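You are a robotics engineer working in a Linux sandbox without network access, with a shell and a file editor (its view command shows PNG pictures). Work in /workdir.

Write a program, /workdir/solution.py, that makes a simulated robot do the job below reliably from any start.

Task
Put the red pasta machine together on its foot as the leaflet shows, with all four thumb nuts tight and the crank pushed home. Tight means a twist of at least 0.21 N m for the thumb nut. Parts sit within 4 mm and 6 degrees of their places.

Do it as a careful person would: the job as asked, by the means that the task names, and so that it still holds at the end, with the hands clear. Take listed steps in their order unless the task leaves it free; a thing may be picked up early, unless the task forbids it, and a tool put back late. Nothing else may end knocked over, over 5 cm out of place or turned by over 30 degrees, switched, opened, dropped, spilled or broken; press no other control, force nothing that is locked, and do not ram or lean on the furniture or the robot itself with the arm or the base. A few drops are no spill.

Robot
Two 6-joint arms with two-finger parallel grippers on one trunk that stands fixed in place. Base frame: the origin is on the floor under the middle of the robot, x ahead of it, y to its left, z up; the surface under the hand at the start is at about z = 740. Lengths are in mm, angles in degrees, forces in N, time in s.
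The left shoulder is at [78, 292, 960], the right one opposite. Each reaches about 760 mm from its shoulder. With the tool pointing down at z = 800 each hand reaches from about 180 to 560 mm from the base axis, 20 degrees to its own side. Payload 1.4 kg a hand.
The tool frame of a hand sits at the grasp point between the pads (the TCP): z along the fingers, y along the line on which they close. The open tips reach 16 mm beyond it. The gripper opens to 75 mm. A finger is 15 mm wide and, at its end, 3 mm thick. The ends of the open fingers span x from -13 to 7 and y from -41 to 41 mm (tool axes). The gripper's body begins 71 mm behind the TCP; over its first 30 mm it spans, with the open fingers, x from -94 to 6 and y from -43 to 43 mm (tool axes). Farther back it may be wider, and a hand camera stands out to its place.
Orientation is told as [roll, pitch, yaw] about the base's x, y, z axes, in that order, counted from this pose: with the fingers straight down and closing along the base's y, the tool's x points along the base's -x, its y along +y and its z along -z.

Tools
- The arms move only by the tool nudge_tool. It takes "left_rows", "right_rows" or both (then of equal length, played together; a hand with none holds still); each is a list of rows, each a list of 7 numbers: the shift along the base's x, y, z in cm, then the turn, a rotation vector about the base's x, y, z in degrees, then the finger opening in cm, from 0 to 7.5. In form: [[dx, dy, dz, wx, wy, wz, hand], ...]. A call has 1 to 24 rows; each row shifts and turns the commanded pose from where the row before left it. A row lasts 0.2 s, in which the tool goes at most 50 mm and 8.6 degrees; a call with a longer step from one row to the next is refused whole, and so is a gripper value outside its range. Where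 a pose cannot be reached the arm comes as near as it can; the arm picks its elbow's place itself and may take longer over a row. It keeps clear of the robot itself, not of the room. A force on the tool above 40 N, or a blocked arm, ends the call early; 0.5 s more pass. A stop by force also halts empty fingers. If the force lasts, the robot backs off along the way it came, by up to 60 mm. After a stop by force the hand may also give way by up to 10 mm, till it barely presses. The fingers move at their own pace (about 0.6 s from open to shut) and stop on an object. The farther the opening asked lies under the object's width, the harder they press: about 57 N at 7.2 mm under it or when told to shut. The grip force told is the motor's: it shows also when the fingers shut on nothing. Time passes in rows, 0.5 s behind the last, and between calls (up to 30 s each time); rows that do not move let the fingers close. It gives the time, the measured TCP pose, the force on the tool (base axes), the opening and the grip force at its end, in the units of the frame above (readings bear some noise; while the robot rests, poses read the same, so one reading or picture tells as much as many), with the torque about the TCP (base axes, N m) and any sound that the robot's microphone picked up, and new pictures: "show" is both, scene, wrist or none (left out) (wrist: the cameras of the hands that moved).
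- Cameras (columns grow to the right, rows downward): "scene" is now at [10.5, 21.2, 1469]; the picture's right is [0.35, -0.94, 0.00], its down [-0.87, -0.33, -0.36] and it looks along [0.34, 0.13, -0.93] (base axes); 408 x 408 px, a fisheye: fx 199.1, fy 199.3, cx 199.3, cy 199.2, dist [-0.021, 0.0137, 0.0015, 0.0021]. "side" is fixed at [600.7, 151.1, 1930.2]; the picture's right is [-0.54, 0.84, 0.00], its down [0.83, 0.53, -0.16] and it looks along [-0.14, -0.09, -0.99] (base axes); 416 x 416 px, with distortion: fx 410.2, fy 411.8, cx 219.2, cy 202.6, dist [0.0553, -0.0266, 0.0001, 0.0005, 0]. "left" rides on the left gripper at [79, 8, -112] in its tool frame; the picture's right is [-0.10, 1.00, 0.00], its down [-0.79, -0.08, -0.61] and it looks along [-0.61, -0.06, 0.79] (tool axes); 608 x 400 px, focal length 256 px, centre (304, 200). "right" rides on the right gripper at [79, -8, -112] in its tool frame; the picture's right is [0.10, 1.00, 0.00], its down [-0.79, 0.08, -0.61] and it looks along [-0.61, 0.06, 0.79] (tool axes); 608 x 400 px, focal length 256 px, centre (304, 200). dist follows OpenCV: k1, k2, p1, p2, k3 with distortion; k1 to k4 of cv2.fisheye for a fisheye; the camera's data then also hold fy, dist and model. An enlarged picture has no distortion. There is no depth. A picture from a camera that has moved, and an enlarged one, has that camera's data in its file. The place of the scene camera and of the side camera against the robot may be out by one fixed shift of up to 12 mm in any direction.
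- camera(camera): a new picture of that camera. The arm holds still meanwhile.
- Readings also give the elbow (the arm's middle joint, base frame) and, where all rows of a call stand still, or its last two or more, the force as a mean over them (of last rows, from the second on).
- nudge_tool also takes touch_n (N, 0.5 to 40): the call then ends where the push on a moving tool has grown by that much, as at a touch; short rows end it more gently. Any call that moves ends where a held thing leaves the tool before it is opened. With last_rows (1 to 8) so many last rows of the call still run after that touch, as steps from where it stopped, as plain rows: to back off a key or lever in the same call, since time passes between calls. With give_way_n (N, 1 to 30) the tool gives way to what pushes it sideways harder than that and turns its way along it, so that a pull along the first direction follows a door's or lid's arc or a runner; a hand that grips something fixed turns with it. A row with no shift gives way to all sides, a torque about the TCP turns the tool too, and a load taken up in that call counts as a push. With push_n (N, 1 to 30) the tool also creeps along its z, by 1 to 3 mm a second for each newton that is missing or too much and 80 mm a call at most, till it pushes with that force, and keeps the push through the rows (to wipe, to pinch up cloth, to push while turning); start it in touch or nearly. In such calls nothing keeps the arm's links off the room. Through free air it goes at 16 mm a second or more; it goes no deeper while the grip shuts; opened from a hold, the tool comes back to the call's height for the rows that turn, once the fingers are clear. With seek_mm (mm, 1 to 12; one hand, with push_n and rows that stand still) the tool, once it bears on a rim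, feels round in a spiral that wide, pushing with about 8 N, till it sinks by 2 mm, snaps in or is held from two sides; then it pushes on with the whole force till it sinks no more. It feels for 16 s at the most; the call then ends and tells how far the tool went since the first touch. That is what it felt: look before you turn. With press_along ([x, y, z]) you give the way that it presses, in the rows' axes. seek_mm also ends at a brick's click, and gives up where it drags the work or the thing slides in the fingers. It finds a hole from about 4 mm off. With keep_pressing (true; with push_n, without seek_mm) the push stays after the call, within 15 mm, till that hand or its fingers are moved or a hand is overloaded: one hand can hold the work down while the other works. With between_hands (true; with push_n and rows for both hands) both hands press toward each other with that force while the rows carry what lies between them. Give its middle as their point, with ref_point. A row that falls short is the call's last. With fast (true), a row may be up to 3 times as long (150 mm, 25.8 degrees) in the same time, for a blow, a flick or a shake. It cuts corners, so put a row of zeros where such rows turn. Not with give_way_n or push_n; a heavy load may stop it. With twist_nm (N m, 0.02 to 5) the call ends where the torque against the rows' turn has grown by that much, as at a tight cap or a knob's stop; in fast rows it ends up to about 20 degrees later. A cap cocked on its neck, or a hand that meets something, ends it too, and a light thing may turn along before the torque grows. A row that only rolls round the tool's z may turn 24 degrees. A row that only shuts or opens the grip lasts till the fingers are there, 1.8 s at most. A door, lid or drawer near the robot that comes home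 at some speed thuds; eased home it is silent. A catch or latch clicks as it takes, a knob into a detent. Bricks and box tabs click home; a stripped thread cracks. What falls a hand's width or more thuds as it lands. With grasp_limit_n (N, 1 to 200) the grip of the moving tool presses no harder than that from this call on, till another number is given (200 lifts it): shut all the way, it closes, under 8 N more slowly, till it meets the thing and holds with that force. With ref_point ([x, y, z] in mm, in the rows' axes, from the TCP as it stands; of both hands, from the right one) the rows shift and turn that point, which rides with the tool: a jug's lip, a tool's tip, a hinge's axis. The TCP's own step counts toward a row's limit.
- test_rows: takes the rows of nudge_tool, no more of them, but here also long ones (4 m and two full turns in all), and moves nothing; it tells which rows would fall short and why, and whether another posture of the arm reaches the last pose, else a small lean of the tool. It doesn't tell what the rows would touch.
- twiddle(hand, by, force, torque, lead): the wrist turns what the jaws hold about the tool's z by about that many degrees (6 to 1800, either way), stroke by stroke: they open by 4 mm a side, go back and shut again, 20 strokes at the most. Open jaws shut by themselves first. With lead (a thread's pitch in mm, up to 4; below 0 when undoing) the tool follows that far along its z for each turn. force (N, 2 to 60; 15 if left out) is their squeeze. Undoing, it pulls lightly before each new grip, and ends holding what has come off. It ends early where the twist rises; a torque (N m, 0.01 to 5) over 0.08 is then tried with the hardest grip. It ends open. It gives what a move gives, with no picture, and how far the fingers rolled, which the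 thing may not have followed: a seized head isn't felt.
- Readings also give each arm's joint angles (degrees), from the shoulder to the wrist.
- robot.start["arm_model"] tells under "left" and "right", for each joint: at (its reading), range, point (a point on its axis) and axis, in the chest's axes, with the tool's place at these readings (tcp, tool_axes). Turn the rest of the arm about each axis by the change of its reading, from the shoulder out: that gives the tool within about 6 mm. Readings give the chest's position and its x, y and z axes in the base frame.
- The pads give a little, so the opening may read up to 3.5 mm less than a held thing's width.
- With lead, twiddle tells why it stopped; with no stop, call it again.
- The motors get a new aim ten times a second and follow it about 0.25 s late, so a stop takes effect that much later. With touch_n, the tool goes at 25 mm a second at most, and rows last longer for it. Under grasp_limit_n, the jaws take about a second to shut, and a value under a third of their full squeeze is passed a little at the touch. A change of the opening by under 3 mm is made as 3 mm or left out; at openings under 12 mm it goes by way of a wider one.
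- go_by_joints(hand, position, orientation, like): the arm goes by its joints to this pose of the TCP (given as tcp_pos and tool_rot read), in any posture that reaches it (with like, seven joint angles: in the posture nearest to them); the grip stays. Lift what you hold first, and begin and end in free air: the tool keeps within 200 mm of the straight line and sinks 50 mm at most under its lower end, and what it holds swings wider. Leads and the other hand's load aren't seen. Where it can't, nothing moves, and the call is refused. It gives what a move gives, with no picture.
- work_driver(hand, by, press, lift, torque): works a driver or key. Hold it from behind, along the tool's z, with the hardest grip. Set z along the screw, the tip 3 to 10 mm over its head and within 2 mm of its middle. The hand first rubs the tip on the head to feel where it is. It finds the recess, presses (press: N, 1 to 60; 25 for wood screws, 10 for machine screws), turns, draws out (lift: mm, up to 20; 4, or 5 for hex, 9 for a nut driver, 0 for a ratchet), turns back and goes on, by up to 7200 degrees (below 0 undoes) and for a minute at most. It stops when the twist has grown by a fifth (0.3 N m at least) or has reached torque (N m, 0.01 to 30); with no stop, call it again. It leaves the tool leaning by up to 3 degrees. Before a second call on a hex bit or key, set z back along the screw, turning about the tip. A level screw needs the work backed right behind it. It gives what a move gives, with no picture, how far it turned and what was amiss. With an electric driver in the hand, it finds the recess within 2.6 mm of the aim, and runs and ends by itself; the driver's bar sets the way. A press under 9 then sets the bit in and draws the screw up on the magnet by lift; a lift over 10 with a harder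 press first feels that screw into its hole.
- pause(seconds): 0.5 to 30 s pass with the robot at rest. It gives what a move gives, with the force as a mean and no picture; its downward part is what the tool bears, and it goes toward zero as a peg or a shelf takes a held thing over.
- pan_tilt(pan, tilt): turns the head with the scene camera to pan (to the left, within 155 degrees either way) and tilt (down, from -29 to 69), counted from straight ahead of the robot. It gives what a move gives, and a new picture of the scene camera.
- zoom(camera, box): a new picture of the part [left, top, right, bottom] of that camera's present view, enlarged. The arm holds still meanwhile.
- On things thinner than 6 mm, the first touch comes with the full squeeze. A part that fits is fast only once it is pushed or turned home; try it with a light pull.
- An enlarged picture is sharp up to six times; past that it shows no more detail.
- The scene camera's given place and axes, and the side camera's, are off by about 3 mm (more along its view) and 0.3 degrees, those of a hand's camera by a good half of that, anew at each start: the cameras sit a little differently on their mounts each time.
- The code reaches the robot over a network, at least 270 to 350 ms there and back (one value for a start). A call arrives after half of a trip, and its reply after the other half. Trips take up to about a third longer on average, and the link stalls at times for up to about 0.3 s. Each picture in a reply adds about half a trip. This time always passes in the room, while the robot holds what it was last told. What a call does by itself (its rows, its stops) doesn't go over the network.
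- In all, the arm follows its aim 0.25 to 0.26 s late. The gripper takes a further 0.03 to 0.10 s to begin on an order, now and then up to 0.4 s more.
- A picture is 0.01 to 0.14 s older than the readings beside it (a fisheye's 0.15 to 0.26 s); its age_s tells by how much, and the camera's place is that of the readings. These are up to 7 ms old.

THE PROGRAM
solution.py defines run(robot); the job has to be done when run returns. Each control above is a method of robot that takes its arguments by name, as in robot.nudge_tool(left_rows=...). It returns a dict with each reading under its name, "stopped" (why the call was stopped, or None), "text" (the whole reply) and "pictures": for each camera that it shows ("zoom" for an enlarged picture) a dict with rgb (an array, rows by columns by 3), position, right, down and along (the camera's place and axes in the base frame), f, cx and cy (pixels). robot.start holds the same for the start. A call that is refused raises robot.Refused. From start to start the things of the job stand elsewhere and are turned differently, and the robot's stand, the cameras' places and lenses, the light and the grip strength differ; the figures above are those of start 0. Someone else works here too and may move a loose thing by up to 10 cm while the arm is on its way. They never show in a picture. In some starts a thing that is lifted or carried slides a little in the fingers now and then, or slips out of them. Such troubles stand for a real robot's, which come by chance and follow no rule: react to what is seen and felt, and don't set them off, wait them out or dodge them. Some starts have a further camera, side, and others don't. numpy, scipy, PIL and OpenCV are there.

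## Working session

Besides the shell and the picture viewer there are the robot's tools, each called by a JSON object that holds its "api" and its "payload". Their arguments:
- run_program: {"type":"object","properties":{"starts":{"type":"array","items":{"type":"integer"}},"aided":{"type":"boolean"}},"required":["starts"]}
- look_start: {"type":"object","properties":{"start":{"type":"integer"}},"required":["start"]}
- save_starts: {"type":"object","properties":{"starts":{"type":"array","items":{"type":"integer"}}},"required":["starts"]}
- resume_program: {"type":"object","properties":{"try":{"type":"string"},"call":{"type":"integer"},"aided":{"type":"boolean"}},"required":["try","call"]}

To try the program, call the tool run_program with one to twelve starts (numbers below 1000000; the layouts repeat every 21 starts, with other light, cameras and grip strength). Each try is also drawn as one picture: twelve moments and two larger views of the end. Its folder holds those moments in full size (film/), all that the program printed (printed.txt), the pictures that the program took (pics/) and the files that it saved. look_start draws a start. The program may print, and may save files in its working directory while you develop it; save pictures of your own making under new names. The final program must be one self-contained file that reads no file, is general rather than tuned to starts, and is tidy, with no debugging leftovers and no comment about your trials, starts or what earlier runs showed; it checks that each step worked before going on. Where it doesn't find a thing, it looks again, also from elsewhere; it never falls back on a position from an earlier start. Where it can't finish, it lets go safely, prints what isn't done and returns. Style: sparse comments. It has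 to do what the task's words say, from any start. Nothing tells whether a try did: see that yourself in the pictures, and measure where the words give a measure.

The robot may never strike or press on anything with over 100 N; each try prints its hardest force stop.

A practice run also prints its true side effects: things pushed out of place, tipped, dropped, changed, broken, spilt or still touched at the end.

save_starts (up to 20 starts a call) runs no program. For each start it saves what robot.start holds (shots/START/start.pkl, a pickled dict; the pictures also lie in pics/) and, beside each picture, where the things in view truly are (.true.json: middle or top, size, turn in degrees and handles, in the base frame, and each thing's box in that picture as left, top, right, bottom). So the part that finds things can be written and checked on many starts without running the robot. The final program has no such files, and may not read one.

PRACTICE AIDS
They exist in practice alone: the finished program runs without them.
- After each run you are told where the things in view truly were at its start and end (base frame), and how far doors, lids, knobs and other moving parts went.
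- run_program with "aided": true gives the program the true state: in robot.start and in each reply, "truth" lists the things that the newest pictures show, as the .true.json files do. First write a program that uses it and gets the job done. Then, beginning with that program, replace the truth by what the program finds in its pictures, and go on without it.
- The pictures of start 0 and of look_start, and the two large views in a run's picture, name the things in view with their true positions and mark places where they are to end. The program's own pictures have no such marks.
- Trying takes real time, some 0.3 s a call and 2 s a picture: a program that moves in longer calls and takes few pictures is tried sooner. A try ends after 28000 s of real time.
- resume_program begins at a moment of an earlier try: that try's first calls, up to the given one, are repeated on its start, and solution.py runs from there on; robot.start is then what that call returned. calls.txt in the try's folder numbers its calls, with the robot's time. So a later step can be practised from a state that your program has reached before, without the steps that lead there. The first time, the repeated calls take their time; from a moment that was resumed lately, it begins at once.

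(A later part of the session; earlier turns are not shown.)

```bash
cd /workdir && cat src/g_plan.py
```

```text
# ---------------------------------------------------------------- grasps

PINCH = np.array([-1.0, 0.0, 9.0])
X, Y, Z = EYE


def finger_balls():
    """Balls that fill a finger: centre, radius and the margin to keep."""
    balls = []
    for z in (14.5, 11.5, 8, 4, -1, -7, -14, -23, -34, -46, -58):
        far, inner, outer = (np.interp(-z, -FINGER[:, 0], FINGER[:, i]) for i in (1, 2, 3))
        r = (outer - inner) / 2
        count = int((FINGER_EDGE - far - 2 * r) / (1.6 * r + 2)) + 2
        balls += [(x, inner + r, z, r, 0.04 * (14.5 - z)) for x in np.linspace(far + r, FINGER_EDGE - r, count)]
    return np.array(balls)


FINGER_BALLS = finger_balls()
# Link, centre and radius with the margin to keep.
ARM_BALLS = np.array([(6, x, y, -77, 17) for x in np.linspace(-83, -5, 5) for y in np.linspace(-34, 34, 5)]
                     + [(6, -44, 0, z, 36) for z in (-105, -130, -155)] + [(6, -84, 0, -95, 20), (6, 85, 0, -120, 24)]
                     + [(6, x, 0, -122, 13) for x in (0, 18, 36, 54)]
                     + [(4, 0, 0, 0, 46), (3, 70, 0, -74, 50), (3, 60, 0, -30, 48), (3, 0, 0, 0, 50), (2, 0, 0, 0, 55)]
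                     + [(2, x, 0, 60, 48) for x in (40, 90, 140, 190)] + [(1, 0, 0, z, 52) for z in (80, 140, 200)], float)


def carried(places, points):
    """Points as each of an array of poses carries them."""
    return np.einsum('nij,kj->nki', places[:, :3, :3], points, optimize=True) + places[:, None, :3, 3]


def finger_centres(tools, widths):
    sides = [carried(tools, FINGER_BALLS[:, :3] * (1, s, 1)) + (s * widths / 2 * tools[:, :3, 1].T).T[:, None] for s in BOTH]
    return np.concatenate(sides, 1)


def sites(kind):
    """Where a part can be pinched: point, closing axis, width, cost, and whether that serves only to fetch it."""
    def signed(*values):
        return sorted({s * v for v in values for s in BOTH})

    def askew(points, axis, thickness):
        return [(p, rz(a) @ axis, thickness / np.cos(np.radians(a)) + 24 * np.tan(np.radians(abs(a))), abs(a) / 4, True)
                for p in points for a in signed(22, 42)]

    def around(point, axis, width, cost, step=15, rough=False):
        return [(point, rot(axis * a) @ X, width, cost, rough) for a in range(0, 180, step)]

    if kind in FRAMES:
        return ([((x, 0, z), Y, 22, abs(x) / 12 + (z > 50), abs(x) > 35) for x in signed(0, 16, 30, 47) for z in (54, 47)]
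                + [((x, 0, 31), Y, 22, 4, True) for x in signed(47)] + askew([(x, 0, 53) for x in signed(44)], Y, 22)
                + [((0, 19, 30), X, 32 if kind == 'dial frame' else 22, 5, True), ((0, -2, 31), Z, 62, 5, False)])
    if kind == 'chute':
        return ([((0, y, z), X, 52, abs(y) / 25 + z - 10, False) for y in signed(0, 20, 40, 58) for z in (10, 11.5)]
                + askew([(0, y, 11) for y in signed(62)], X, 46))
    if kind == 'scraper':
        return ([((0, y, z), X, 4, abs(y) / 20 + z / 3 - 3, abs(y) > 50) for y in signed(0, 20, 40, 66) for z in (10, 12)]
                + askew([(0, y, 11) for y in signed(68)], X, 4)
                + [((x, y, 7.5), Z, 15, 5, False) for x in signed(3) for y in signed(0, 40)])
    if kind == 'bearing':
        return ([((x, 0, z), Y, 14, 1.5 * (x == 0) + z / 4 - 5, False) for x in signed(0, 6.5) for z in (21, 24)]
                + [((0, 0, z), X, 23, 2, False) for z in (12, 22)] + [((0, 0, 6), Y, 14, 2, False), ((0, 0, 15), Z, 30, 4, True)])
    if kind == 'roller':
        return [s for y in signed(0, 14, 35, 62) for s in around((0, y, 0), Y, 25, abs(y) / 7, 12, abs(y) > 20)]
    if kind == 'yoke':
        return ([((x, 0, 24.5), Y, 22, abs(x) / 12, abs(x) > 35) for x in signed(0, 16, 30, 47)]
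                + askew([(x, 0, 23) for x in signed(44)], Y, 22) + [((x, 0, 26.4), Z, 11, 5, False) for x in signed(14)])
    if kind == 'nut':
        return (around((0, 0, 12), Z, 27.5, 0) + [((0, 0, 8.5), Z, 17, 3, True)]
                + [((0, 0, 12), rz(a) @ ry(22) @ X, 30.5, 7, True) for a in range(0, 360, 20)])
    if kind == 'hopper':
        return ([((0, y, z), Y, 3.2, 1, False) for y in signed(69.4) for z in (23, 27)]
                + [((0, y, 32), X, 56.6, 1 + abs(y) / 20, False) for y in signed(0, 25, 50)]
                + [((s * 24.3, y, 27), ry(s * 19.8) @ X, 2.5, 3 + abs(y) / 25, False) for s in BOTH for y in signed(0, 40)])
    return (around((0, -8, 0), Y, 20, 0) + around((0, -30, -58.4), Y, 19.2, 3)
            + [((0, -7.5, z), Y, 4.7, 2, False) for z in (-20, -32)])


class Grasps:
    """Tool poses in a part's frame that pinch it without touching it elsewhere."""

    def __init__(self, kind):
        rows = []
        for point, axis, width, cost, rough in sites(kind):
            first = unit(np.cross(axis, Z if abs(axis[2]) < 0.999 else Y))
            for along, y, back in itertools.product([rot(axis * a) @ first for a in range(0, 360, 9)], (axis, -axis), (0, 3)):
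                turn = np.c_[np.cross(y, along), y, along]
                rows.append((pose(turn, point - turn @ PINCH - back * along), width, cost + back / 2, rough))
        tools, widths, costs, rough = map(np.array, zip(*rows))
        free = (SHAPES[kind].distance(finger_centres(tools, widths + 4)) > np.tile(FINGER_BALLS[:, 3], 2) + 0.3).all(1)
        near = ARM_BALLS[ARM_BALLS[:, 0] == 6]
        free &= (SHAPES[kind].distance(carried(tools, near[:, 1:4])) > near[:, 4]).all(1)
        self.tools, self.widths, self.costs, self.rough = tools[free], widths[free], costs[free], rough[free]


def way_out(tools):
    """The steepest way up that keeps the fingers in their planes."""
    y = tools[..., :3, 1]
    return unit(UP - y * y[..., 2:] - 0.05 * tools[..., :3, 2])


def raised(tools, by):
    tools = tools.copy()
    tools[..., :3, 3] += by
    return tools


# ---------------------------------------------------------------- planning

ROOMY, HOVER, OTHER_ARM = 10.0, 45.0, 265.0
PARK = np.array([-8.0, -25, 108, 75, 90, 0])
ALOFT = np.array([-6.0, -25, 100, 25, 90, 0])


class Target:
    """A pose to bring a part to, from so far along a direction."""

    def __init__(self, place, cost=0.0, entry=30.0, way=UP, final=False):
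        self.place, self.cost, self.entry, self.way, self.final = place, cost, entry, way, final


class Move:
    def __init__(self, arm, grip, width, gap, target, cost, rough):
        self.arm, self.grip, self.width, self.gap, self.target = arm, grip, width, gap, target
        self.cost, self.rough = cost, rough


class Planner:
    def __init__(self, bench, arms):
        self.bench, self.arms, self.known = bench, arms, {}

    def grasps(self, kind):
            self.known[kind] = Grasps(kind)
        return self.known[kind]

    def clearance(self, centres, radii, but=(), cap=ROOMY, table=True):
        """The least gap, up to cap, between each row of balls and the room."""
        points, radii = centres.reshape(-1, 3), np.broadcast_to(radii, centres.shape[:2]).ravel()
        gaps = np.minimum(cap, points[:, 2] - TABLE_Z - radii) if table else np.full(len(points), cap)
        for normal, level in self.bench.walls:
            gaps = np.minimum(gaps, level - 5 - points @ normal - radii)
        x, y, z = points.T.copy()
        for shape, place in self.bench.bodies(but):
            corners = apply(place, shape.corners)
            low, high, reach = corners.min(0), corners.max(0), radii + cap
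            i = np.flatnonzero((z - reach < high[2]) & (y - reach < high[1]) & (y + reach > low[1]))
            i = i[(x[i] - reach[i] < high[0]) & (x[i] + reach[i] > low[0])]
            local = apply(inv(place), points[i])
            for piece in shape.pieces if len(i) else []:
                j = np.flatnonzero(np.maximum(piece.low - local, local - piece.high).max(1) < reach[i])
                gaps[i[j]] = np.minimum(gaps[i[j]], piece.distance(local[j]) - radii[i[j]])
        return gaps.reshape(centres.shape[:2]).min(1)

    def arm_clearance(self, arm, q, widths, but=(), cap=ROOMY, load=None):
        """The same for an arm in each of the postures q, its fingers at each of the widths, with a load in its hand."""
        links = arm.links(q)
        centres = [carried(links[k], ARM_BALLS[ARM_BALLS[:, 0] == k, 1:4]) for k in (6, 4, 3, 2, 1)]
        centres += [finger_centres(links[6], w + np.zeros(len(q))) for w in widths]
        radii = np.r_[ARM_BALLS[:, 4], np.tile(FINGER_BALLS[:, 3] + FINGER_BALLS[:, 4], 2 * len(widths))]
        if load is not None:
            centres, radii = centres + [carried(links[6], load)], np.r_[radii, np.full(len(load), 2.0)]
        centres = np.concatenate(centres, 1)
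        return np.minimum(self.clearance(centres, radii, but, cap), (centres[..., 1] * arm.side - radii).min(1) + OTHER_ARM)

    def route(self, arm, goal, opening):
        """The corners of a way through joint space that keeps clear of the room."""
        held = [arm.held] if arm.held else []
        load = apply(arm.in_hand, arm.held.shape.at[::len(arm.held.shape.at) // 90]) if held else None
        widths, nodes = {arm.width, max(opening, arm.width)}, [arm.q, goal]
        for q in nodes[:2]:
            tool = arm.tool(q)
            back = unit((arm.tool(PARK)[:3, 3] - tool[:3, 3]) * (1, 1, 0))
            options = [arm.joints(shifted(tool, up * UP + pull * back)) for up, pull in ((45, 0), (100, 15), (160, 70))]
            options += [q - (0, a, 0, 0, 0, 0) for a in (7, 18)] + [np.r_[q[0], PARK[1:k], q[k:]] for k in (4, 6)]
            nodes += [option for option in options if slack(option) > 2]
        nodes = np.array(nodes + [PARK])
        ends = arm.tool(nodes[:2])[:, :3, 3]
        rooms = self.arm_clearance(arm, nodes[:2], widths, held, 28, load)
        costs = norm((nodes[:, None] - nodes) * (8, 8, 7, 6, 5, 5), axis=2) / 40 + 3
        checked = set()
        while True:
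            before, way = dijkstra(costs, indices=1, return_predecessors=True)[1], [0]
            while way[-1] != 1:
                way.append(before[way[-1]])
            fresh = {tuple(sorted(edge)) for edge in zip(way, way[1:])} - checked
            if not fresh:
                return nodes[way[1:]]
            for a, b in fresh:
                path = np.array(arm.sweep(nodes[a], nodes[b], 14))
                away = norm(arm.tool(path)[:, None, :3, 3] - ends, axis=2)
                lack = (rooms - 2 + 0.25 * away).min(1).clip(None, 28) - self.arm_clearance(arm, path, widths, held, 28, load)
                costs[a, b] = costs[b, a] = costs[a, b] + 3 * lack.max().clip(0)
            checked |= fresh

    def strain(self, arm, tools, away, elbow=30):
        """Postures for tool poses, and how awkward they are there and a way off; inf out of reach."""
        q, off = arm.joints(tools), arm.joints(raised(tools, away))
        spare = np.minimum(slack(q), slack(off) + 1)
        with np.errstate(invalid='ignore'):
            cost = ((14 - spare).clip(0) / 3 + (50 - q[..., 2]).clip(0) / 10 + (np.abs(q[..., 4] - 90) / 50) ** 4
                    + (np.degrees(np.arccos(-tools[..., 2, 2].clip(-1, 1))) / 36) ** 2)
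            return q, np.where((spare > 2.5) & (np.abs(q[..., 4] - 90) < 76) & (q[..., 2] > elbow), cost, np.inf)

    def picks(self, arm, thing, place, among):
        """The cost of each of these grasps on a part at a place, and how far the fingers may stand off it."""
        grasps = self.grasps(thing.kind)
        tools, widths = place @ grasps.tools[among], grasps.widths[among]
        q, cost = self.strain(arm, tools, HOVER * way_out(tools))
        gaps, i = np.zeros(len(among)), np.flatnonzero(np.isfinite(cost))
        if len(i):
            room = self.arm_clearance(arm, q[i], [widths[i], widths[i] + 6], [thing], 6)
            cost[i] += np.where(room > 0.5, 5 / room.clip(0.5), np.inf)
            i = i[room > 0.5]
            gaps[i] = 3
        if len(i):
            tips = finger_centres(tools[i], np.minimum(widths[i] + 18, 75))
            wide = self.clearance(tips, np.tile(FINGER_BALLS[:, 3], 2), [thing], 3, False) > 2.5
            gaps[i[wide]], cost[i[~wide]] = 9, cost[i[~wide]] + 2
        return cost + grasps.costs[among], gaps

    def best_drop(self, arm, thing, grips, widths, costs, targets, limit=np.inf, elbow=46):
        """The cheapest pair of a grip and a target at which the hand has room: cost and the two indices."""
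        places, away = np.array([t.place for t in targets]), np.array([t.way * t.entry for t in targets])
        q, cost = self.strain(arm, places[None] @ grips[:, None], away, elbow)
        cost = (cost + costs[:, None] + [t.cost for t in targets]).ravel()
        order, best = np.argsort(cost)[:6000], (limit, None, None)
        for start in range(0, len(order), 200):
            i = order[start:start + 200]
            i = i[cost[i] + 0.8 < best[0]]
            if not len(i):
                break
            g = i // len(targets)
            room = self.arm_clearance(arm, q.reshape(-1, 6)[i], [widths[g], widths[g] + 5], [thing], 6)
            total = cost[i] + np.where(room > 0.3, 5 / room.clip(0.3), np.inf)
            if total.min() < best[0]:
                best = (total.min(), *divmod(i[np.argmin(total)], len(targets)))
        return best

    def pickable(self, thing, arms=None):
        """Per arm, the grasps that it can take on a part where it lies: indices, costs and finger gaps."""
        grasps, options = self.grasps(thing.kind), {}
        among = np.flatnonzero((thing.place @ grasps.tools)[:, 2, 2] < -0.1)
        for arm in arms or self.arms:
            cost, gaps = self.picks(arm, thing, thing.place, among)
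            cost += thing.shunned(arm, grasps.tools[among])
            i = np.argsort(cost)[:np.isfinite(cost).sum()]
            if len(i):
                options[arm] = among[i], cost[i], gaps[i]
        return options

    def best_move(self, thing, options, targets, most=2000):
        grasps, best = self.grasps(thing.kind), None
        for arm, (among, costs, gaps) in options.items():
            i = np.flatnonzero(~(grasps.rough[among] & targets[0].final))[:most]
            if len(i):
                cost, g, t = self.best_drop(arm, thing, grasps.tools[among[i]], grasps.widths[among[i]], costs[i], targets,
                                            best.cost if best else np.inf)
                if g is not None:
                    k = among[i[g]]
                    best = Move(arm, grasps.tools[k], grasps.widths[k], gaps[i[g]], targets[t], cost, grasps.rough[k])
        return best

    def spots(self, thing, rests, count=140):
        """Free places on the table's near part to set a part down at."""
        shape, yaws = thing.shape, range(0, 360, 30)
        turned = np.array([self.bench.rested(shape, rz(a) @ r, np.zeros(3)) for r in rests for a in yaws])
        grid = np.mgrid[280:500:25, -500:501:25, :1].reshape(3, -1).T
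        places = np.concatenate([raised(turned, at) for at in grid[self.bench.on_table(grid, 35)]])
        points = carried(places, shape.at[::len(shape.at) // 40])
        room = np.where(self.bench.on_table(points, 15).all(1), self.clearance(points, 0, [thing], 45, False), 0)
        room[(self.bench.floor(points) > TABLE_Z).any(1)] = 0
        places, room = places[room > 14], room[room > 14]
        chosen = np.argsort(-room - 35 * RANDOM.random(len(room)))
        return [Target(places[i], 60 / room[i]) for i in chosen[:count * 4]]

    def finishing_costs(self, thing, goals, spots):
        """What it would cost to take a part from each spot to its goal, going by reach alone at the spot."""
        grasps, places = self.grasps(thing.kind), np.array([s.place for s in spots])
        best = np.full(len(spots), np.inf)
        for arm in self.arms:
            among = np.flatnonzero(~grasps.rough)
            costs = np.full(len(among), np.inf)
            for goal in goals:
                q, cost = self.strain(arm, goal.place @ grasps.tools[among], goal.way * goal.entry, 48)
                cost += goal.cost + grasps.costs[among]
                i = np.argsort(cost)[:min(np.isfinite(cost).sum(), 2400 // len(goals))]
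                if len(i):
                    room = self.arm_clearance(arm, q[i], [grasps.widths[among[i]] + 5], [thing], 6)
                    costs[i] = np.minimum(costs[i], cost[i] + np.where(room > 0.3, 5 / room.clip(0.3), np.inf))
            i = np.argsort(costs)[:min(np.isfinite(costs).sum(), 150)]
            if len(i):
                tools = places[:, None] @ grasps.tools[among[i]]
                low = carried(tools.reshape(-1, 4, 4), LOWEST)[..., 2].min(1).reshape(tools.shape[:2]) < TABLE_Z + 0.7
                best = np.minimum(best, (self.strain(arm, tools, HOVER * UP)[1] + costs[i] + np.where(low, np.inf, 0)).min(1))
        return best

    def waystations(self, thing, goals):
        """Spots to set a part down at, each with what it would still cost from there."""
        nearest = nearest_rest(thing)
        spots = self.spots(thing, [RESTS[thing.kind][0]] + [nearest] * (nearest is not RESTS[thing.kind][0]))
        left = self.finishing_costs(thing, goals, spots) if spots else np.array([])
        good = np.array([s.place for s, cost in zip(spots, left) if np.isfinite(cost)])
        for spot, cost in zip(spots, left):
            if np.isinf(cost):
                apart = (3 - np.einsum('nij,ij->n', good[:, :3, :3], spot.place[:3, :3])
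                         + norm(good[:, :3, 3] - spot.place[:3, 3], axis=1) / 150).min() if len(good) else 0
                cost = 25 + 3 * apart
            spot.cost += cost
        return spots

    def plan(self, thing, goals):
        """The next move for a part: to its goal or, where that is out of reach or awkward, to a better place."""
        options = self.pickable(thing)
        direct = self.best_move(thing, options, goals)
        if not options or direct and direct.cost < 13 + 6 * thing.moves:
            return direct
        spots = self.waystations(thing, goals)
        detour = self.best_move(thing, options, spots, 120) if spots else None
        return detour if not direct or detour and detour.cost < direct.cost + 3 - 6 * thing.moves else direct


RANDOM = np.random.default_rng(1)
# The corners of the hand that can be lowest.
LOWEST = np.array([(6, 0, 16), (-6, 0, 16), (-25, 0, -5), (-65, 0, -38), (-100, 0, -62), (110, 0, -105)], float)


# ---------------------------------------------------------------- the leaflet's steps

# Per part: how far from its seat it meets the first narrow place, and how closely it has to be aimed there.
GATES = {'dial frame': (105, (1.0, 1.1, 1, 1.5, 1.5, 1.3)), 'crank frame': (105, (1.0, 1.1, 1, 1.5, 1.5, 1.3)),
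         'chute': (62, (2, 0.7, 1, 2, 3, 0.9)), 'scraper': (28, (0.35, 1, 1, 1.5, 2.5, 0.25)),
         'bearing': (12, (0.35, 0.35, 1, 2.5, 2.5, 1.3)), 'roller': (18, (1, 0.9, 1, 1.5, 8, 0.6)),
         'yoke': (43, (1.0, 1.1, 1, 2, 2, 1.3)), 'nut': (11, (0.8, 0.8, 1, 3, 3, 20)),
         'hopper': (9, (1, 1, 1, 1.5, 3, 0.7)), 'crank': (21.4, (1, 1, 1, 2, 10, 2))}


def goals_for(kind, seat):
    """The poses in which a part sits right, or from which it drops into its seat."""
    turns = [rz(a) for a in range(0, 360, 15 if kind == 'nut' else PERIOD.get(kind, 360))]
    if kind == 'roller':
        turns = [turn @ ry(a) for turn in turns for a in range(-60, 61, 12)]
    drops = {'chute': (0, 2, 4), 'roller': (0, 6, 12)}.get(kind, (0,))
    way = -seat[:3, 1] if kind == 'crank' else UP
    return [Target(seat @ pose(turn, drop * UP), drop / 3, GATES[kind][0] + 14 - drop, way, True)
            for turn in turns for drop in drops]


STEPS = [[('dial frame', (0, STUD_Y, 0), 0), ('crank frame', (0, -STUD_Y, 0), 180)],
         [('chute', (0, 0, 0), 0)],
         [('scraper', (a * ROLLER_X, 0, 34), 0) for a in (1, -1)],
         [('bearing', (a * ROLLER_X, b * STUD_Y, 50), 0) for a in (1, -1) for b in BOTH],
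         [('roller', (a * ROLLER_X, 0, 66.1), 0) for a in (1, -1)],
         [('yoke', (0, b * STUD_Y, FRAME_TOP), 0) for b in BOTH],
         [('nut', (a * STUD_X, b * STUD_Y, YOKE_TOP), 0) for a in (1, -1) for b in BOTH],
         [('hopper', (0, 0, YOKE_TOP), 0)],
         [('crank', (0, -110, 30), 0)]]
```

```bash
cd /workdir && cat src/h_eyes.py src/i_hands.py src/j_job.py
```

```text
# ---------------------------------------------------------------- looking

class Eyes:
    """Takes pictures and reads from them where the arms, the machine and the parts are."""

    def __init__(self, robot, bench):
        self.robot, self.bench, self.head_shift = robot, bench, np.eye(4)

    def overview(self):
        """The whole table through the head camera, enlarged piece by piece."""
        whole = self.robot.pan_tilt(pan=0, tilt=55)['pictures']['scene']
        pixels = to_pixels(whole, [(x, y, TABLE_Z) for x in (215, 500, 870) for y in (-700, 0, 700)])
        low, high, tile = pixels.min(0), pixels.max(0), whole['rgb'].shape[1] / 5
        xs, ys = (np.linspace(a, b - tile, int(np.ceil((b - a) / (0.9 * tile) - 0.1))) for a, b in zip(low, high))
        tiles = [self.robot.zoom(camera='scene', box=[*map(float, (x, y, x + tile, y + tile))])['pictures']['zoom']
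                 for x in xs for y in ys]
        return View(stitched(whole, tiles), picture_place(whole))

    def survey(self):
        view = self.overview()
        told = view.place
        self.bench.survey(view)
        self.head_shift = view.place @ inv(told)

    def look(self, arm, points=None, margin=12.0):
        """A picture from a hand's camera, enlarged to the points if there are any."""
        size = arm.lens.size
        low, high = np.zeros(2), size
        if points is not None:
            arm.lens.place = arm.camera()
            pixels, margin = arm.lens.pixels(points), margin * arm.lens.scale(points.mean(0))
            low, high = (pixels.min(0) - margin).clip(0, size), (pixels.max(0) + margin).clip(0, size)
        span = size * np.clip(((high - low) / size).max(), 0.2, 1)
        low = ((low + high - span) / 2).clip(0, size - span)
        picture = self.robot.zoom(camera=arm.name, box=[*map(float, low), *map(float, low + span)])['pictures']['zoom']
        arm.note_picture(picture)
        return View(picture, arm.camera())

    def machine(self):
        return [self.bench.foot.body()] + [t.body() for t in self.bench.things if t.fitted]

    def loose(self, arm):
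        return [t.body() for t in self.bench.things if not t.fitted] + arm.gripper()

    def anchor(self, arm, view):
        """Sets the arm's error right by the machine in a picture; tells whether that worked."""
        bodies, screens, start = self.machine(), self.loose(arm), np.eye(4)
        shape, place = bodies[0]
        centre = apply(place, shape.middle)
        doubt = 4 * arm.doubt(centre) + spread(EYE, 1, 1, 1, 0.3, 0.3, 0.3)
        off = np.sqrt(np.trace(doubt[:3, :3])) / 2
        if off > 6:
            view.classify().hide(arm.gripper())
            start = view.locate(shape, place, 4 * off, (-24, -12, 0, 12, 24), (-8, -4, 0, 4, 8)) @ inv(place)
            screens = arm.gripper()
        first = int(np.clip(2.5 * off * view.scale(centre), 7, 16))
        fit = view.fit(bodies, doubt, screens, start, (first,) * (1 + (off > 6)) + (first * 2 // 3, 5, 4))
        self.note(view, 'anchor', fit, bodies, screens)  # DEBUG
        if fit.quality < 0.4 or fit.count < 150:
            return False
        arm.learn(lambda error: arm.camera(error=error), inv(fit.motion) @ view.place, centre, fit.information)
        view.place = inv(fit.motion) @ view.place
        return True

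    def gauge_fingers(self, arm, view):
        """Learns how the camera sits on the hand from the fingers in its picture."""
        place_of = lambda error: nudged(arm.mount, error[9:15])
        view.place, fingers = place_of(arm.error), arm.gripper(np.eye(4))[:2]
        fit = view.fit(fingers, spread(EYE, 2.5, 2.5, 2.5, 0.25, 0.25, 0.25), reaches=(16, 12, 8, 5, 4))
        self.note(view, 'fingers', fit, fingers, [])  # DEBUG
        if fit.quality > 0.3:
            arm.learn(place_of, inv(fit.motion) @ view.place, fit.centre, fit.information, (0.6, 0.5))

    def spot(self, arm, thing, doubt):
        """Finds a loose part afresh within some mm of where it was; tells whether it is there."""
        view = self.look(arm, apply(thing.place, thing.shape.corners), 12 + 2 * doubt)
        screens = self.bench.bodies([thing]) + arm.gripper()
        self.bench.prepare(view, screens)
        starts = [thing.place, view.locate(thing.shape, thing.place, 3 * doubt, (-doubt, 0, doubt), (-doubt, 0, doubt))]
        seen = max((self.bench.settle(view, thing.kind, start, screens, doubt) for start in starts), key=lambda s: s.score)
        self.note_sighting(view, thing, [seen], screens)  # DEBUG
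        if seen.good:
            thing.place = seen.place
            if thing.kind in FRAMES and doubt > 3:
                self.bench.tell_frames_apart(view, [thing], arm.gripper())
        return seen.good

    def gauge_load(self, arm, view, slip=1.0):
        """Measures how the part sits in the hand; tells whether it was seen there."""
        thing, tool = arm.held, view.place @ inv(arm.camera()) @ arm.tool()
        body, screens = (thing.shape, tool @ arm.in_hand), arm.gripper(tool) + self.bench.bodies([thing])
        arm_of = lever(apply(body[1], thing.shape.middle) - apply(tool, PINCH))
        doubt = arm_of @ spread(tool, 2.5 * slip, 1.2, 2.5 * slip, 1.5, 4 * slip, 1.5) @ arm_of.T
        first = int(np.clip(3 * slip * view.scale(tool[:3, 3]), 6, 18))
        fit = view.fit([body], doubt, screens, reaches=(first, first * 2 // 3, 5, 4))
        self.note(view, 'load', fit, [body], screens)  # DEBUG
        if fit.quality < 0.4:
            return False
        arm.in_hand = inv(arm.tool()) @ fit.motion @ body[1]
        arm.carry()
        return True

    def check_seat(self, arm, thing, seat):
        """Looks at a part that has been let go; tells whether it sits as it should."""
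        thing.place, thing.fitted = seat, True
        view = self.look(arm, apply(seat, thing.shape.corners), 40)
        self.anchor(arm, view)
        screens = self.bench.bodies([thing]) + arm.gripper()
        fit = view.fit([thing.body()], spread(EYE, 1, 1, 1.5, 1, 1, 1), screens, reaches=(10, 7, 4))
        self.note(view, 'seat', fit, [thing.body()], screens)  # DEBUG
        thing.fitted = fit.quality > 0.45 and norm(fit.twist[:3]) < 3.5 and norm(fit.twist[3:]) < 4
        if not thing.fitted:
            thing.place = fit.motion @ seat
        return thing.fitted

    def review(self, view, screens, sway=0.0):
        """Forgets the loose parts that a picture doesn't show where they were, and looks for the missing ones."""
        bench = self.bench
        for thing in [t for t in bench.things if not t.fitted]:
            others = bench.bodies([thing]) + screens
            if view.inside(view.pixels(thing.middle()), 20):
                bench.prepare(view, others)
                seen = bench.settle(view, thing.kind, thing.place, others, 3)
                if seen.shown > 0.5 and not seen.good:
                    log('   forgot', thing.kind, thing.middle(), seen.agreement, seen.quality)  # DEBUG
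                    bench.things.remove(thing)
        for fallen in (False, True):
            if bench.missing():
                found = bench.discover(view, screens, sway, fallen)
                log('   found', [(t.kind, t.middle()) for t in found], 'missing', bench.missing())  # DEBUG
        overlay(view, 'review', [(bench.bodies(), (255, 255, 0))], screens)  # DEBUG

    def look_over(self):
        view = self.overview()
        fit = view.fit(self.machine(), spread(EYE, 10, 10, 10, 0.4, 0.4, 0.4), reaches=(6, 4, 4),
                       start=inv(self.head_shift))
        view.place = inv(fit.motion) @ view.place
        self.review(view, [])


# ---------------------------------------------------------------- handling

WEIGHTS = {'dial frame': 3.0, 'crank frame': 3.0, 'chute': 1.0, 'scraper': 0.1, 'bearing': 0.2, 'roller': 1.2,
           'yoke': 0.5, 'nut': 0.1, 'hopper': 0.5, 'crank': 0.5}


class Hands:
    """Fetches parts, carries them and sets them down or in."""

    def __init__(self, arms, bench, eyes, planner):
        self.arms, self.bench, self.eyes, self.planner = arms, bench, eyes, planner
        self.gauged = set()

    def travel(self, arm, goal, opening=None):
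        if slack(goal) < 0:
            raise Trouble('out of reach')
        for other in self.arms:
            if other is not arm and np.abs(other.q - PARK).max() > 12 < np.abs(other.q - ALOFT).max():
                self.travel(other, PARK)
        opening = arm.opening if opening is None else opening
        path = [arm.q]
        for corner in self.planner.route(arm, goal, opening):
            path += arm.sweep(path[-1], corner, 30 if arm.held else 42)
            path[-1:] = [(path[-2] + 3 * corner) / 4, corner]
        arm.follow(path[1:], opening)
        arm.pulse_leads = {way: lead / 2 for way, lead in arm.pulse_leads.items()}
        log('  travel', arm.name, len(path), 'rows; miss', arm.q - goal, arm.tool()[:3, 3] - arm.tool(goal)[:3, 3], 'bias', arm.bias)  # DEBUG

    def gauge(self, arm):
        """Learns an arm's errors from pictures of its fingers and of the foot."""
        if arm in self.gauged:
            return
        s, middle = arm.side, self.bench.foot.place[:3, 3]
        for k, (at, lean, yaw) in enumerate((((-115, 120, 192), 10, 10), ((-85, 90, 182), 25, -70), ((-65, 60, 192), 30, 60))):
            tool = pose(rz(-35 * s) @ ry(-lean) @ rz(yaw * s) @ DOWN, middle + np.array(at) * (1, s, 1))
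            self.travel(arm, arm.joints(tool), 75)
            if k == 0:
                self.eyes.gauge_fingers(arm, self.eyes.look(arm, apply(arm.tool(), [(0, -42, 16), (0, 42, 16), (0, 0, -30)]), 8))
            self.eyes.anchor(arm, self.eyes.look(arm))
        self.gauged.add(arm)

    def pick(self, thing, move):
        """Pinches a part as planned and lifts it."""
        arm, opening = move.arm, np.clip(move.width + 2 * move.gap, 12, 75)
        self.gauge(arm)
        tool = thing.place @ move.grip
        self.travel(arm, arm.joints(shifted(tool, HOVER * way_out(tool))), opening)
        kind, was = thing.kind, thing.place
        if not self.eyes.spot(arm, thing, 5):
            raise Lost(thing)
        if thing.kind != kind or norm(offset(thing.place, was)[3:]) > 25:
            raise Trouble(f'the {kind} is not as it seemed')
        for height, tolerance in ((14, (2.5, 0.4 * move.gap, 3, 3, 4, 3)), (0, (1.5, 0.4 * move.gap, 1.3, 3, 4, 3))):
            tool = thing.place @ move.grip
            goal = shifted(tool, height * way_out(tool))
            arm.follow(arm.line(goal, 10))
            if height:
                self.eyes.spot(arm, thing, 2)
                tool = thing.place @ move.grip
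                goal = shifted(tool, height * way_out(tool))
            arm.trim(goal, apply(goal, PINCH), np.kron(np.eye(2), goal[:3, :3].T) / np.c_[list(tolerance)], 2)
            log('   at', height, 'miss in tool', np.kron(np.eye(2), goal[:3, :3].T) @ offset(arm.tool(), goal))  # DEBUG
        arm.grip(0)
        log('   width', arm.width, 'of', move.width)  # DEBUG
        if not move.rough and not -5 < arm.width - move.width < 3:
            thing.failures.append((arm, move.grip))
            self.let_go(arm, opening)
            raise Trouble(f'missed the {thing.kind}')
        grip = inv(thing.place) @ arm.tool()
        slid = move.grip[:3, 1] @ (apply(move.grip, PINCH) - apply(grip, PINCH))
        squared = rot(np.degrees(np.cross(grip[:3, 1], move.grip[:3, 1])))
        grip = nudged(grip, np.r_[slid * move.grip[:3, 1], rotvec(squared)], apply(grip, PINCH))
        arm.held, arm.in_hand, arm.weight = thing, inv(grip), WEIGHTS[thing.kind]
        arm.follow(arm.line(shifted(arm.tool(), HOVER * way_out(arm.tool())), 12))
        if not self.eyes.gauge_load(arm, self.eyes.look(arm, apply(thing.place, thing.shape.corners), 12), 1.5):
            raise Trouble(f'the {thing.kind} is not seen in the hand')

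    def let_go(self, arm, opening, height=HOVER):
        """Opens the hand and draws it back."""
        arm.held, arm.weight = None, 0.0
        arm.grip(opening)
        tool = arm.tool()
        for way in (way_out(tool), unit(way_out(tool) - tool[:3, 2]), -tool[:3, 2]):
            goal = shifted(tool, height * way)
            if slack(arm.joints(goal)) > 0:
                break
        arm.follow(arm.line(goal, 10))

    def release_opening(self, arm):
        """How wide the fingers have room to open."""
        for gap in (9, 6, 4):
            width = np.clip(arm.width + 2 * gap + 2, 12, 75)
            tips = finger_centres(arm.tool()[None], np.array([width]))
            if self.planner.clearance(tips, np.tile(FINGER_BALLS[:, 3], 2), [arm.held], 3, False)[0] > 1:
                break
        return width

    def holding(self, arm, place):
        return place @ inv(arm.in_hand)

    def set_down(self, arm, target):
        thing = arm.held
        self.travel(arm, arm.joints(self.holding(arm, shifted(target.place, target.entry * UP))))
        self.eyes.gauge_load(arm, self.eyes.look(arm, apply(thing.place, thing.shape.corners), 12))
        arm.follow(arm.line(self.holding(arm, shifted(target.place, 4 * UP)), 10))
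        arm.follow(arm.line(self.holding(arm, shifted(target.place, -5 * UP)), 3), free=False, force=-1.0 * UP)
        log('   set down at', offset(thing.place, target.place))  # DEBUG
        self.let_go(arm, self.release_opening(arm))
        thing.place = self.bench.rested(thing.shape, levelled(thing), thing.middle())
        thing.moves, thing.failures = thing.moves + 1, []

    def watch(self, arm, target, margin):
        """Sets the arm's error and the part's place in the hand right, by a picture of the part and its seat."""
        thing = arm.held
        gate = shifted(target.place, (target.entry - 18) * target.way)
        view = self.eyes.look(arm, np.vstack([apply(p, thing.shape.corners) for p in (thing.place, gate)]), margin)
        anchored = self.eyes.anchor(arm, view)
        if not self.eyes.gauge_load(arm, view):
            raise Trouble(f'the {thing.kind} is not seen in the hand')
        return anchored

    def aim(self, arm, target, gate):
        """Lines the part up so that the shoulder alone can take it through the gate; gives that step."""
        weights = np.diag(1 / np.array(GATES[arm.held.kind][1]))
        for _ in range(4):
            self.watch(arm, target, 22)
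            for pulses in range(4):
                step, miss = arm.correction(self.holding(arm, gate), gate[:3, 3], weights, later=[1])
                down, step[1] = step[1], 0 if 0.2 < step[1] < 1.3 else step[1] - 0.7
                log('    aim', offset(arm.held.place, gate), 'miss %.1f down %.2f' % (miss, down))  # DEBUG
                if pulses == 3 or miss < 1 and not step[1] or not step.any():
                    break
                arm.pulse(step)
            if not pulses:
                break
        return down

    def depth(self, arm, target):
        """How far the part still is from its target."""
        return (arm.held.place[:3, 3] - target.place[:3, 3]) @ target.way

    def sink(self, arm, target):
        """Lowers the part stage by stage, pressing harder where it sticks; tells whether it has come to its seat."""
        force, stage = 1.0, 10
        while force < (5 if self.depth(arm, target) > target.entry - 18 else 8):
            depth = self.depth(arm, target)
            goal = shifted(target.place, max(depth - stage, -3) * target.way)
            arm.follow(arm.line(self.holding(arm, goal), 3 + stage / 5), free=False, force=-force * target.way)
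            log('   sink: at', offset(arm.held.place, target.place), 'force', force, arm.force)  # DEBUG
            if self.depth(arm, target) < 1.5:
                return True
            if depth - self.depth(arm, target) > stage / 2:
                stage = 35
            else:
                force, stage = force + 3, 6
        return False

    def insert(self, arm, target):
        """Takes the part in the hand through its gate and down to its seat."""
        thing, lift = arm.held, target.entry - 14
        gate = shifted(target.place, lift * target.way)
        self.travel(arm, arm.joints(self.holding(arm, shifted(target.place, target.entry * target.way))))
        self.watch(arm, target, 200)
        for attempt in range(6):
            arm.follow(arm.line(self.holding(arm, shifted(gate, 6 * target.way)), 6), free=not attempt)
            down = self.aim(arm, target, gate)
            arm.pulse(np.array([0, down + 0.7, 0, 0, 0, 0]), free=False)
            log('   gate: at', offset(thing.place, gate))  # DEBUG
            if self.sink(arm, target):
                return
            if attempt % 2 == 0 and self.depth(arm, target) > lift - 3:
                arm.seek(-target.way)
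                log('   seek: at', offset(thing.place, gate), arm.text.split('\n')[0])  # DEBUG
                if self.depth(arm, target) < lift - 3 and self.sink(arm, target):
                    return
            self.watch(arm, target, 22)
            log('   stuck at', offset(thing.place, gate))  # DEBUG
            if self.depth(arm, target) < 2:
                return
        raise Trouble(f'the {thing.kind} does not go in')


class Lost(Trouble):
    """A part is not where it was."""

    def __init__(self, thing):
        super().__init__(f'the {thing.kind} is gone')
        self.thing = thing


# ---------------------------------------------------------------- the job

class Job:
    def __init__(self, robot):
        self.bench, self.arms = Bench(), [Arm(robot, name) for name in SIDES]
        self.eyes, self.planner = Eyes(robot, self.bench), Planner(self.bench, self.arms)
        self.hands = Hands(self.arms, self.bench, self.eyes, self.planner)
        self.to_do = [slot for step in STEPS for slot in step]

    def begin(self):
        for arm in self.arms:
            lifted = np.r_[0.7 * arm.q[0], PARK[1:]]
            arm.follow(arm.sweep(arm.q, lifted) + arm.sweep(lifted, ALOFT))
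        self.eyes.survey()

    def seat(self, kind, at, yaw):
        """Where a part belongs; the frames have play on their studs, and what goes into them follows."""
        seat = self.bench.foot.place @ pose(rz(yaw), at)
        if kind in ('scraper', 'bearing', 'roller'):
            ends = [apply(t.place, (at[0] * np.sign(t.place[0, 0]), 0, 0)) for name in FRAMES
                    for t in self.bench.things if t.kind == name]
            seat[:2, 3] = (np.mean(ends, 0) + (ends[0] - ends[1]) * at[1] / STUD_Y / 2)[:2]
            if kind != 'bearing':
                seat[:3, :3] = rz(np.degrees(np.arctan2(*(ends[0] - ends[1])[:2] * (-1, 1))))
        return seat

    def mount(self, kind, at, yaw):
        """One go at bringing a part of this kind to its seat or nearer to it; tells whether it is seated."""
        goals = goals_for(kind, self.seat(kind, at, yaw))
        plans = [(self.planner.plan(t, goals), t) for t in self.bench.things if t.kind == kind and not t.fitted]
        plans = [plan for plan in plans if plan[0]]
        if not plans:
            raise Trouble(f'no {kind} can be reached')
        move, thing = min(plans, key=lambda plan: plan[0].cost)
        arm = move.arm
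        log('== %s %s from' % (kind, arm.name), thing.middle(), 'to', move.target.place[:3, 3], 'cost %.1f final %d rough %d gap %d' % (move.cost, move.target.final, move.rough, move.gap), 'lean', lean(thing.place @ move.grip), lean(move.target.place @ move.grip), 'pinch', apply(move.grip, PINCH), move.grip[:3, 1])  # DEBUG
        self.hands.pick(thing, move)
        grip = inv(arm.in_hand)[None], np.array([arm.width + 2]), np.zeros(1)
        index = self.planner.best_drop(arm, thing, *grip, goals, elbow=35)[2] if move.target.final else None
        if index is None:
            spots = [move.target] * (not move.target.final) or self.planner.waystations(thing, goals)
            index = self.planner.best_drop(arm, thing, *grip, spots, elbow=30)[2]
            self.hands.set_down(arm, spots[index or 0])
            return False
        target = goals[index]
        self.hands.insert(arm, target)
        if kind in ('nut', 'crank'): raise Done()  # DEBUG
        self.hands.let_go(arm, self.hands.release_opening(arm))
        seat = target.place.copy()
        seat[2, 3] = self.seat(kind, at, yaw)[2, 3]
        if not self.eyes.check_seat(arm, thing, seat):
            raise Trouble(f'the {kind} does not sit right')
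        return True

    def search(self):
        for arm in self.arms:
            if np.abs(arm.q - ALOFT).max() > 12:
                self.hands.travel(arm, ALOFT)
        self.eyes.look_over()

    def work(self):
        while self.to_do:
            self.checkpoint()  # DEBUG
            try:
                if self.mount(*self.to_do[0]):
                    self.to_do.pop(0)
            except Lost as lost:
                log('LOST', lost)  # DEBUG
                self.bench.things.remove(lost.thing)
                self.search()
            except Trouble as trouble:
                log('TROUBLE', trouble)  # DEBUG
                if 'seemed' not in str(trouble) and 'missed' not in str(trouble): raise  # DEBUG
```

```bash
cd /workdir && cat dev.py lib.py mk.sh lg.sh ed.py mont.py; ls runs; ls start0/pics
```

```text
# ---- development harness (not part of the final program)
import os, pickle, time, traceback, json
np.set_printoptions(precision=2, suppress=True, linewidth=220)
LOG = open('log.txt', 'w')
CLOCK = {'t': 0.0, 'n': 0, 'pic': 0}
def log(*a): print('%4d %5.0f' % (CLOCK['n'], CLOCK['t']), *a, file=LOG, flush=True)
def lean(T): return round(angle(T[:3, 2], -UP))
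class Done(Exception): pass
class Counted:
    def __init__(self, robot): self._r, self.start, self.Refused = robot, robot.start, robot.Refused
    def __getattr__(self, name):
        def call(**k):
            try: r = getattr(self._r, name)(**k)
            except self.Refused as e: log('REFUSED', name, e); raise
            CLOCK['n'] += 1; CLOCK['t'] = r.get('time_s', CLOCK['t'])
            odd = [l for l in r['text'].split('\n') if l.split(':')[0] not in KEYS and 'joints allow' not in l] if name != 'zoom' else []
            if r.get('stopped') or (odd and name not in ('pan_tilt',)): log('  TEXT', r.get('stopped'), odd)
            if 'truth' in r: CLOCK['truth'] = r['truth']
            return r
        return call
KEYS = {h + '_' + k for h in SIDES for k in ('tcp_pos', 'tool_rot', 'contact_force', 'wrist_torque', 'gripper_width', 'grip_force', 'joint angles', 'elbow')} | {'time_s', 'chest position', 'chest axes', 'head pan, tilt', ''}
def overlay(view, tag, sets, screens):
    os.makedirs('n', exist_ok=True); im = view.rgb[:, :, ::-1].copy()
    for bodies, col in sets:
        for p in view.edges(bodies, screens)[1]: cv2.circle(im, tuple((p * 8).astype(int)), 6, col, -1, cv2.LINE_AA, 3)
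    CLOCK['pic'] += 1; cv2.putText(im, '%d %s' % (CLOCK['n'], tag), (3, 14), 0, 0.5, (0, 255, 255), 1); cv2.imwrite('n/%04d_%s.jpg' % (CLOCK['n'], tag), im)
def dump(view, tag, **k):
    os.makedirs('n', exist_ok=True)
    save('n/%04d_%s.pk' % (CLOCK['n'], tag), dict(jpg=cv2.imencode('.png', view.rgb)[1] if False else None, f=view.f, centre=view.centre, place=view.place, **k))
def note(self, view, tag, fit, bodies, screens):
    log('    ', tag, fit.twist, 'q %.2f n %d' % (fit.quality, fit.count))
    overlay(view, tag, [([(s, fit.motion @ p) for s, p in bodies], (255, 255, 0))], screens)
    dump(view, tag, bodies=bodies, screens=screens, motion=fit.motion)
def note_sighting(self, view, thing, seen, screens):
    log('     spot', [(offset(s.place, thing.place), 'agree %.2f q %.2f shown %.2f' % (s.agreement, s.quality, s.shown)) for s in seen[:1]])
    overlay(view, 'spot', [([(thing.shape, s.place)], (255, 255, 0)) for s in seen[:1]] or [([thing.body()], (0, 0, 255))], screens)
    dump(view, 'spot', bodies=[thing.body()], screens=screens, motion=seen[0].place @ inv(thing.place) if seen else np.eye(4))
Eyes.note, Eyes.note_sighting = note, note_sighting
_send = Arm.send
def send(self, aims, *a, **k):
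    q0 = self.q
    try: _send(self, aims, *a, **k)
    finally:
        import inspect; fr = inspect.currentframe().f_back
        with open('moves.pk', 'ab') as f: pickle.dump(dict(n=CLOCK['n'], side=self.side, q0=q0, aims=np.array(aims), q=self.q, by=fr.f_code.co_name, free=fr.f_locals.get('free'), held=self.held.kind if self.held else None, in_hand=self.in_hand, force=self.force, error=self.error, stopped=self.stopped), f)
Arm.send = send
def named():
    d = {('shape', k): v for k, v in SHAPES.items()}; d.update({('finger', k): v for k, v in FINGERS.items()}); d['rail', 0] = RAIL
    d.update({('class', k): v for k, v in globals().items() if isinstance(v, type) and v.__module__ == Job.__module__}); return d
def save(path, what):
    ids = {id(v): k for k, v in named().items()}
    class P(pickle.Pickler):
        def persistent_id(s, o): return ('robot', 0) if isinstance(o, Counted) else ('none', 0) if isinstance(o, Sighting) else ('dict', 0) if isinstance(o, dict) and any(isinstance(v, Grasps) for v in o.values()) else ids.get(id(o))
    with open(path, 'wb') as f: P(f).dump(what)
def restore(path, robot=None):
    d = named(); d['robot', 0] = robot; d['none', 0] = None; d['dict', 0] = {}
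    class U(pickle.Unpickler):
        def persistent_load(s, k): return d[k]
    return U(open(path, 'rb')).load()
def checkpoint(self):
    save('ck_%04d.pk' % CLOCK['n'], self); log('CHECKPOINT', len(self.to_do))
    if len(self.to_do) <= SETUP.get('until', -1): raise Done()
Job.checkpoint = checkpoint
SETUP = json.load(open('/workdir/setup.json')) if os.path.exists('/workdir/setup.json') else {}
def run(robot):
    robot = Counted(robot); t0 = time.time()
    try:
        if robot.start['time_s'] > 0:
            CLOCK['n'] = SETUP['call']; CLOCK['t'] = robot.start['time_s']
            job = restore('/workdir/runs/%s/ck_%04d.pk' % (SETUP['try'], SETUP['call']), robot)
            for a in job.arms: log('resumed', a.name, solve(a.side, a.read_tool(robot.start)) - a.q)
        else:
            job = Job(robot); job.begin()
        (globals()[SETUP['call_fn']] if SETUP.get('call_fn') else Job.work)(job)
    except Done: log('DONE')
    except Exception: log(traceback.format_exc()); print(traceback.format_exc().split('\n')[-2][:100])
    try: job.checkpoint()
    except Exception: pass
    print('left', len(job.to_do), 'calls', CLOCK['n'], 'sim', round(CLOCK['t']), 'real', round(time.time() - t0))
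import glob,pickle,sys,time,os
exec(''.join(open(f).read() for f in sorted(glob.glob('/workdir/src/*.py'))))
np.set_printoptions(precision=2,suppress=True,linewidth=200)
from truth import truth
from mont import mont
def load(p):
    d=pickle.load(open(p+'.pkl','rb'));d['rgb']=cv2.imread(p+'.png')[:,:,::-1].copy();return d
NAMES={'dial side frame':'dial frame','crank side frame':'crank frame','dough chute':'chute','steel roller':'roller','brass bearing':'bearing','thumb nut':'nut'}
def true_things(s):
    out=[]
    for t in truth(s):
        k=NAMES.get(t['name'],t['name']);R=rz(t['yaw']+(270 if k=='crank frame' else 90))
        if k=='crank':R=R@ry(-90)
        m=SHAPES[k].middle.copy()
        if 'frame' in k:m[1]=6
        th=Thing(k,pose(R,np.array(t['centre'])-R@m));th.tilt=t['tilt'];out.append(th)
    return out
def draw(v,bodies,screens=(),k=1,im=None,col=(255,255,0)):
    if im is None: im=cv2.resize(v.rgb[:,:,::-1],None,fx=k,fy=k,interpolation=cv2.INTER_CUBIC)
    for p in v.edges(bodies,screens)[1]: cv2.circle(im,tuple(((p+.5)*k*8-4).astype(int)),5,col,-1,cv2.LINE_AA,3)
    return im
class FakeRobot:
    def __init__(s,n): s.start=pickle.load(open(f'/workdir/shots/{n}/start.pkl','rb'))
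KNOWN={}
def world(s):
    T,F,table,walls=pickle.load(open(f'/workdir/sv/{s}.world','rb'));b=Bench();b.things=[Thing(k,p) for k,p in T];b.fixtures={k:Thing(k,p) for k,p in F.items()};b.table,b.walls=table,walls
    r=FakeRobot(s);P=Planner(b,[Arm(r,h) for h in SIDES]);P.known=KNOWN;return b,P
def lean(T): return round(angle(T[:3,2],-UP))
def named():
    d = {('shape', k): v for k, v in SHAPES.items()}; d.update({('finger', k): v for k, v in FINGERS.items()}); d['rail', 0] = RAIL
    d.update({('class', k): v for k, v in globals().items() if isinstance(v, type)}); return d
def restore(path, robot=None):
    d = named(); d['robot', 0] = robot; d['none', 0] = None; d['dict', 0] = {}
    class U(pickle.Unpickler):
        def persistent_load(s, k): return d[k]
    return U(open(path, 'rb')).load()
def zoomfile(run,n):
    calls=[l.split() for l in open(f'{run}/calls.txt')];zs=[int(c[0]) for c in calls if c[-1]=='zoom'];fs=sorted(glob.glob(f'{run}/pics/*_zoom.png'),key=lambda f:int(os.path.basename(f).split('_')[0]))
    return fs[zs.index(n)-(len(zs)-len(fs))]
def noted(path):
    d=restore(path);run=os.path.dirname(os.path.dirname(path));n=int(os.path.basename(path)[:4])
    d['view']=View(dict(rgb=cv2.imread(zoomfile(run,n))[:,:,::-1].copy(),f=d['f'],cx=d['centre'][0]+.5,cy=d['centre'][1]+.5),d['place']);return d
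def log(*a): print(*a)
#!/bin/bash
# usage: mk.sh '{"until":10}' [extra.py]
cd /workdir; echo "${1:-{\}}" > setup.json; cat src/*.py dev.py $2 > solution.py; python -c "import ast;ast.parse(open('solution.py').read())"; python -m pyflakes solution.py 2>/dev/null | grep -v 'redefinition\|imported but' | head
#!/bin/bash
# lg.sh run from to [pattern]
awk -v a=$2 -v b=$3 '$1 ~ /^[0-9]+$/ && $1>=a && $1<=b' /workdir/runs/$1/log.txt | grep -E "${4:-.}" | sed -E 's/array//g; s/ +/ /g; s/\[ /[/g; s/ \]/]/g' | cut -c1-170
def sub(f,a,b,n=1):
    f='/workdir/'+(f if '/' in f or '.' in f else [x for x in __import__('glob').glob('src/%s*.py'%f,root_dir='/workdir')][0])
    s=open(f).read(); assert a in s,(f,a); open(f,'w').write(s.replace(a,b,n))
def cut(f,a,b,new):
    """replace from a up to (not including) b"""
    f='/workdir/'+(f if '/' in f or '.' in f else [x for x in __import__('glob').glob('src/%s*.py'%f,root_dir='/workdir')][0])
    s=open(f).read(); i=s.index(a); j=s.index(b,i+1) if b else len(s); open(f,'w').write(s[:i]+new+s[j:])
import sys,cv2,numpy as np
def mont(files,out,cols=3,scale=1.0,label=True):
    ims=[]
    for f in files:
        im=cv2.imread(f) if isinstance(f,str) else f
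        if im is None: continue
        im=cv2.resize(im,None,fx=scale,fy=scale,interpolation=cv2.INTER_CUBIC if scale>1 else cv2.INTER_AREA)
        if label and isinstance(f,str): cv2.putText(im,'/'.join(f.split('/')[-3:]).replace('pics/',''),(3,14),0,0.45,(0,255,255),1)
        ims.append(im)
    h=max(i.shape[0] for i in ims);w=max(i.shape[1] for i in ims)
    rows=(len(ims)+cols-1)//cols
    M=np.zeros((rows*h,cols*w,3),np.uint8)
    for k,i in enumerate(ims): M[k//cols*h:k//cols*h+i.shape[0],k%cols*w:k%cols*w+i.shape[1]]=i
    cv2.imwrite(out,M)
if __name__=='__main__':
    mont(sys.argv[4:],sys.argv[1],int(sys.argv[2]),float(sys.argv[3]))
003_start20
004_start0
004_start1
004_start2
004_start3
004_start4
004_start5
005_start19
005_start20
006_start12
006_start18
006_start3
006_start6
007_start19
007_start3
007_start6
008_start19
008_start3
008_start6
009_start1
009_start19
009_start3
009_start4
010_start0
010_start10
010_start11
010_start12
010_start13
010_start14
010_start2
010_start5
010_start6
010_start7
010_start8
010_start9
011_start15
011_start16
011_start17
011_start18
011_start20
012_start1
012_start13
012_start20
012_start4
013_start1
013_start13
013_start20
013_start4
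014_start1
014_start13
014_start20
014_start4
000_left.json
000_left.png
000_right.json
000_right.png
000_scene.json
000_scene.png
000_side.json
000_side.png
```

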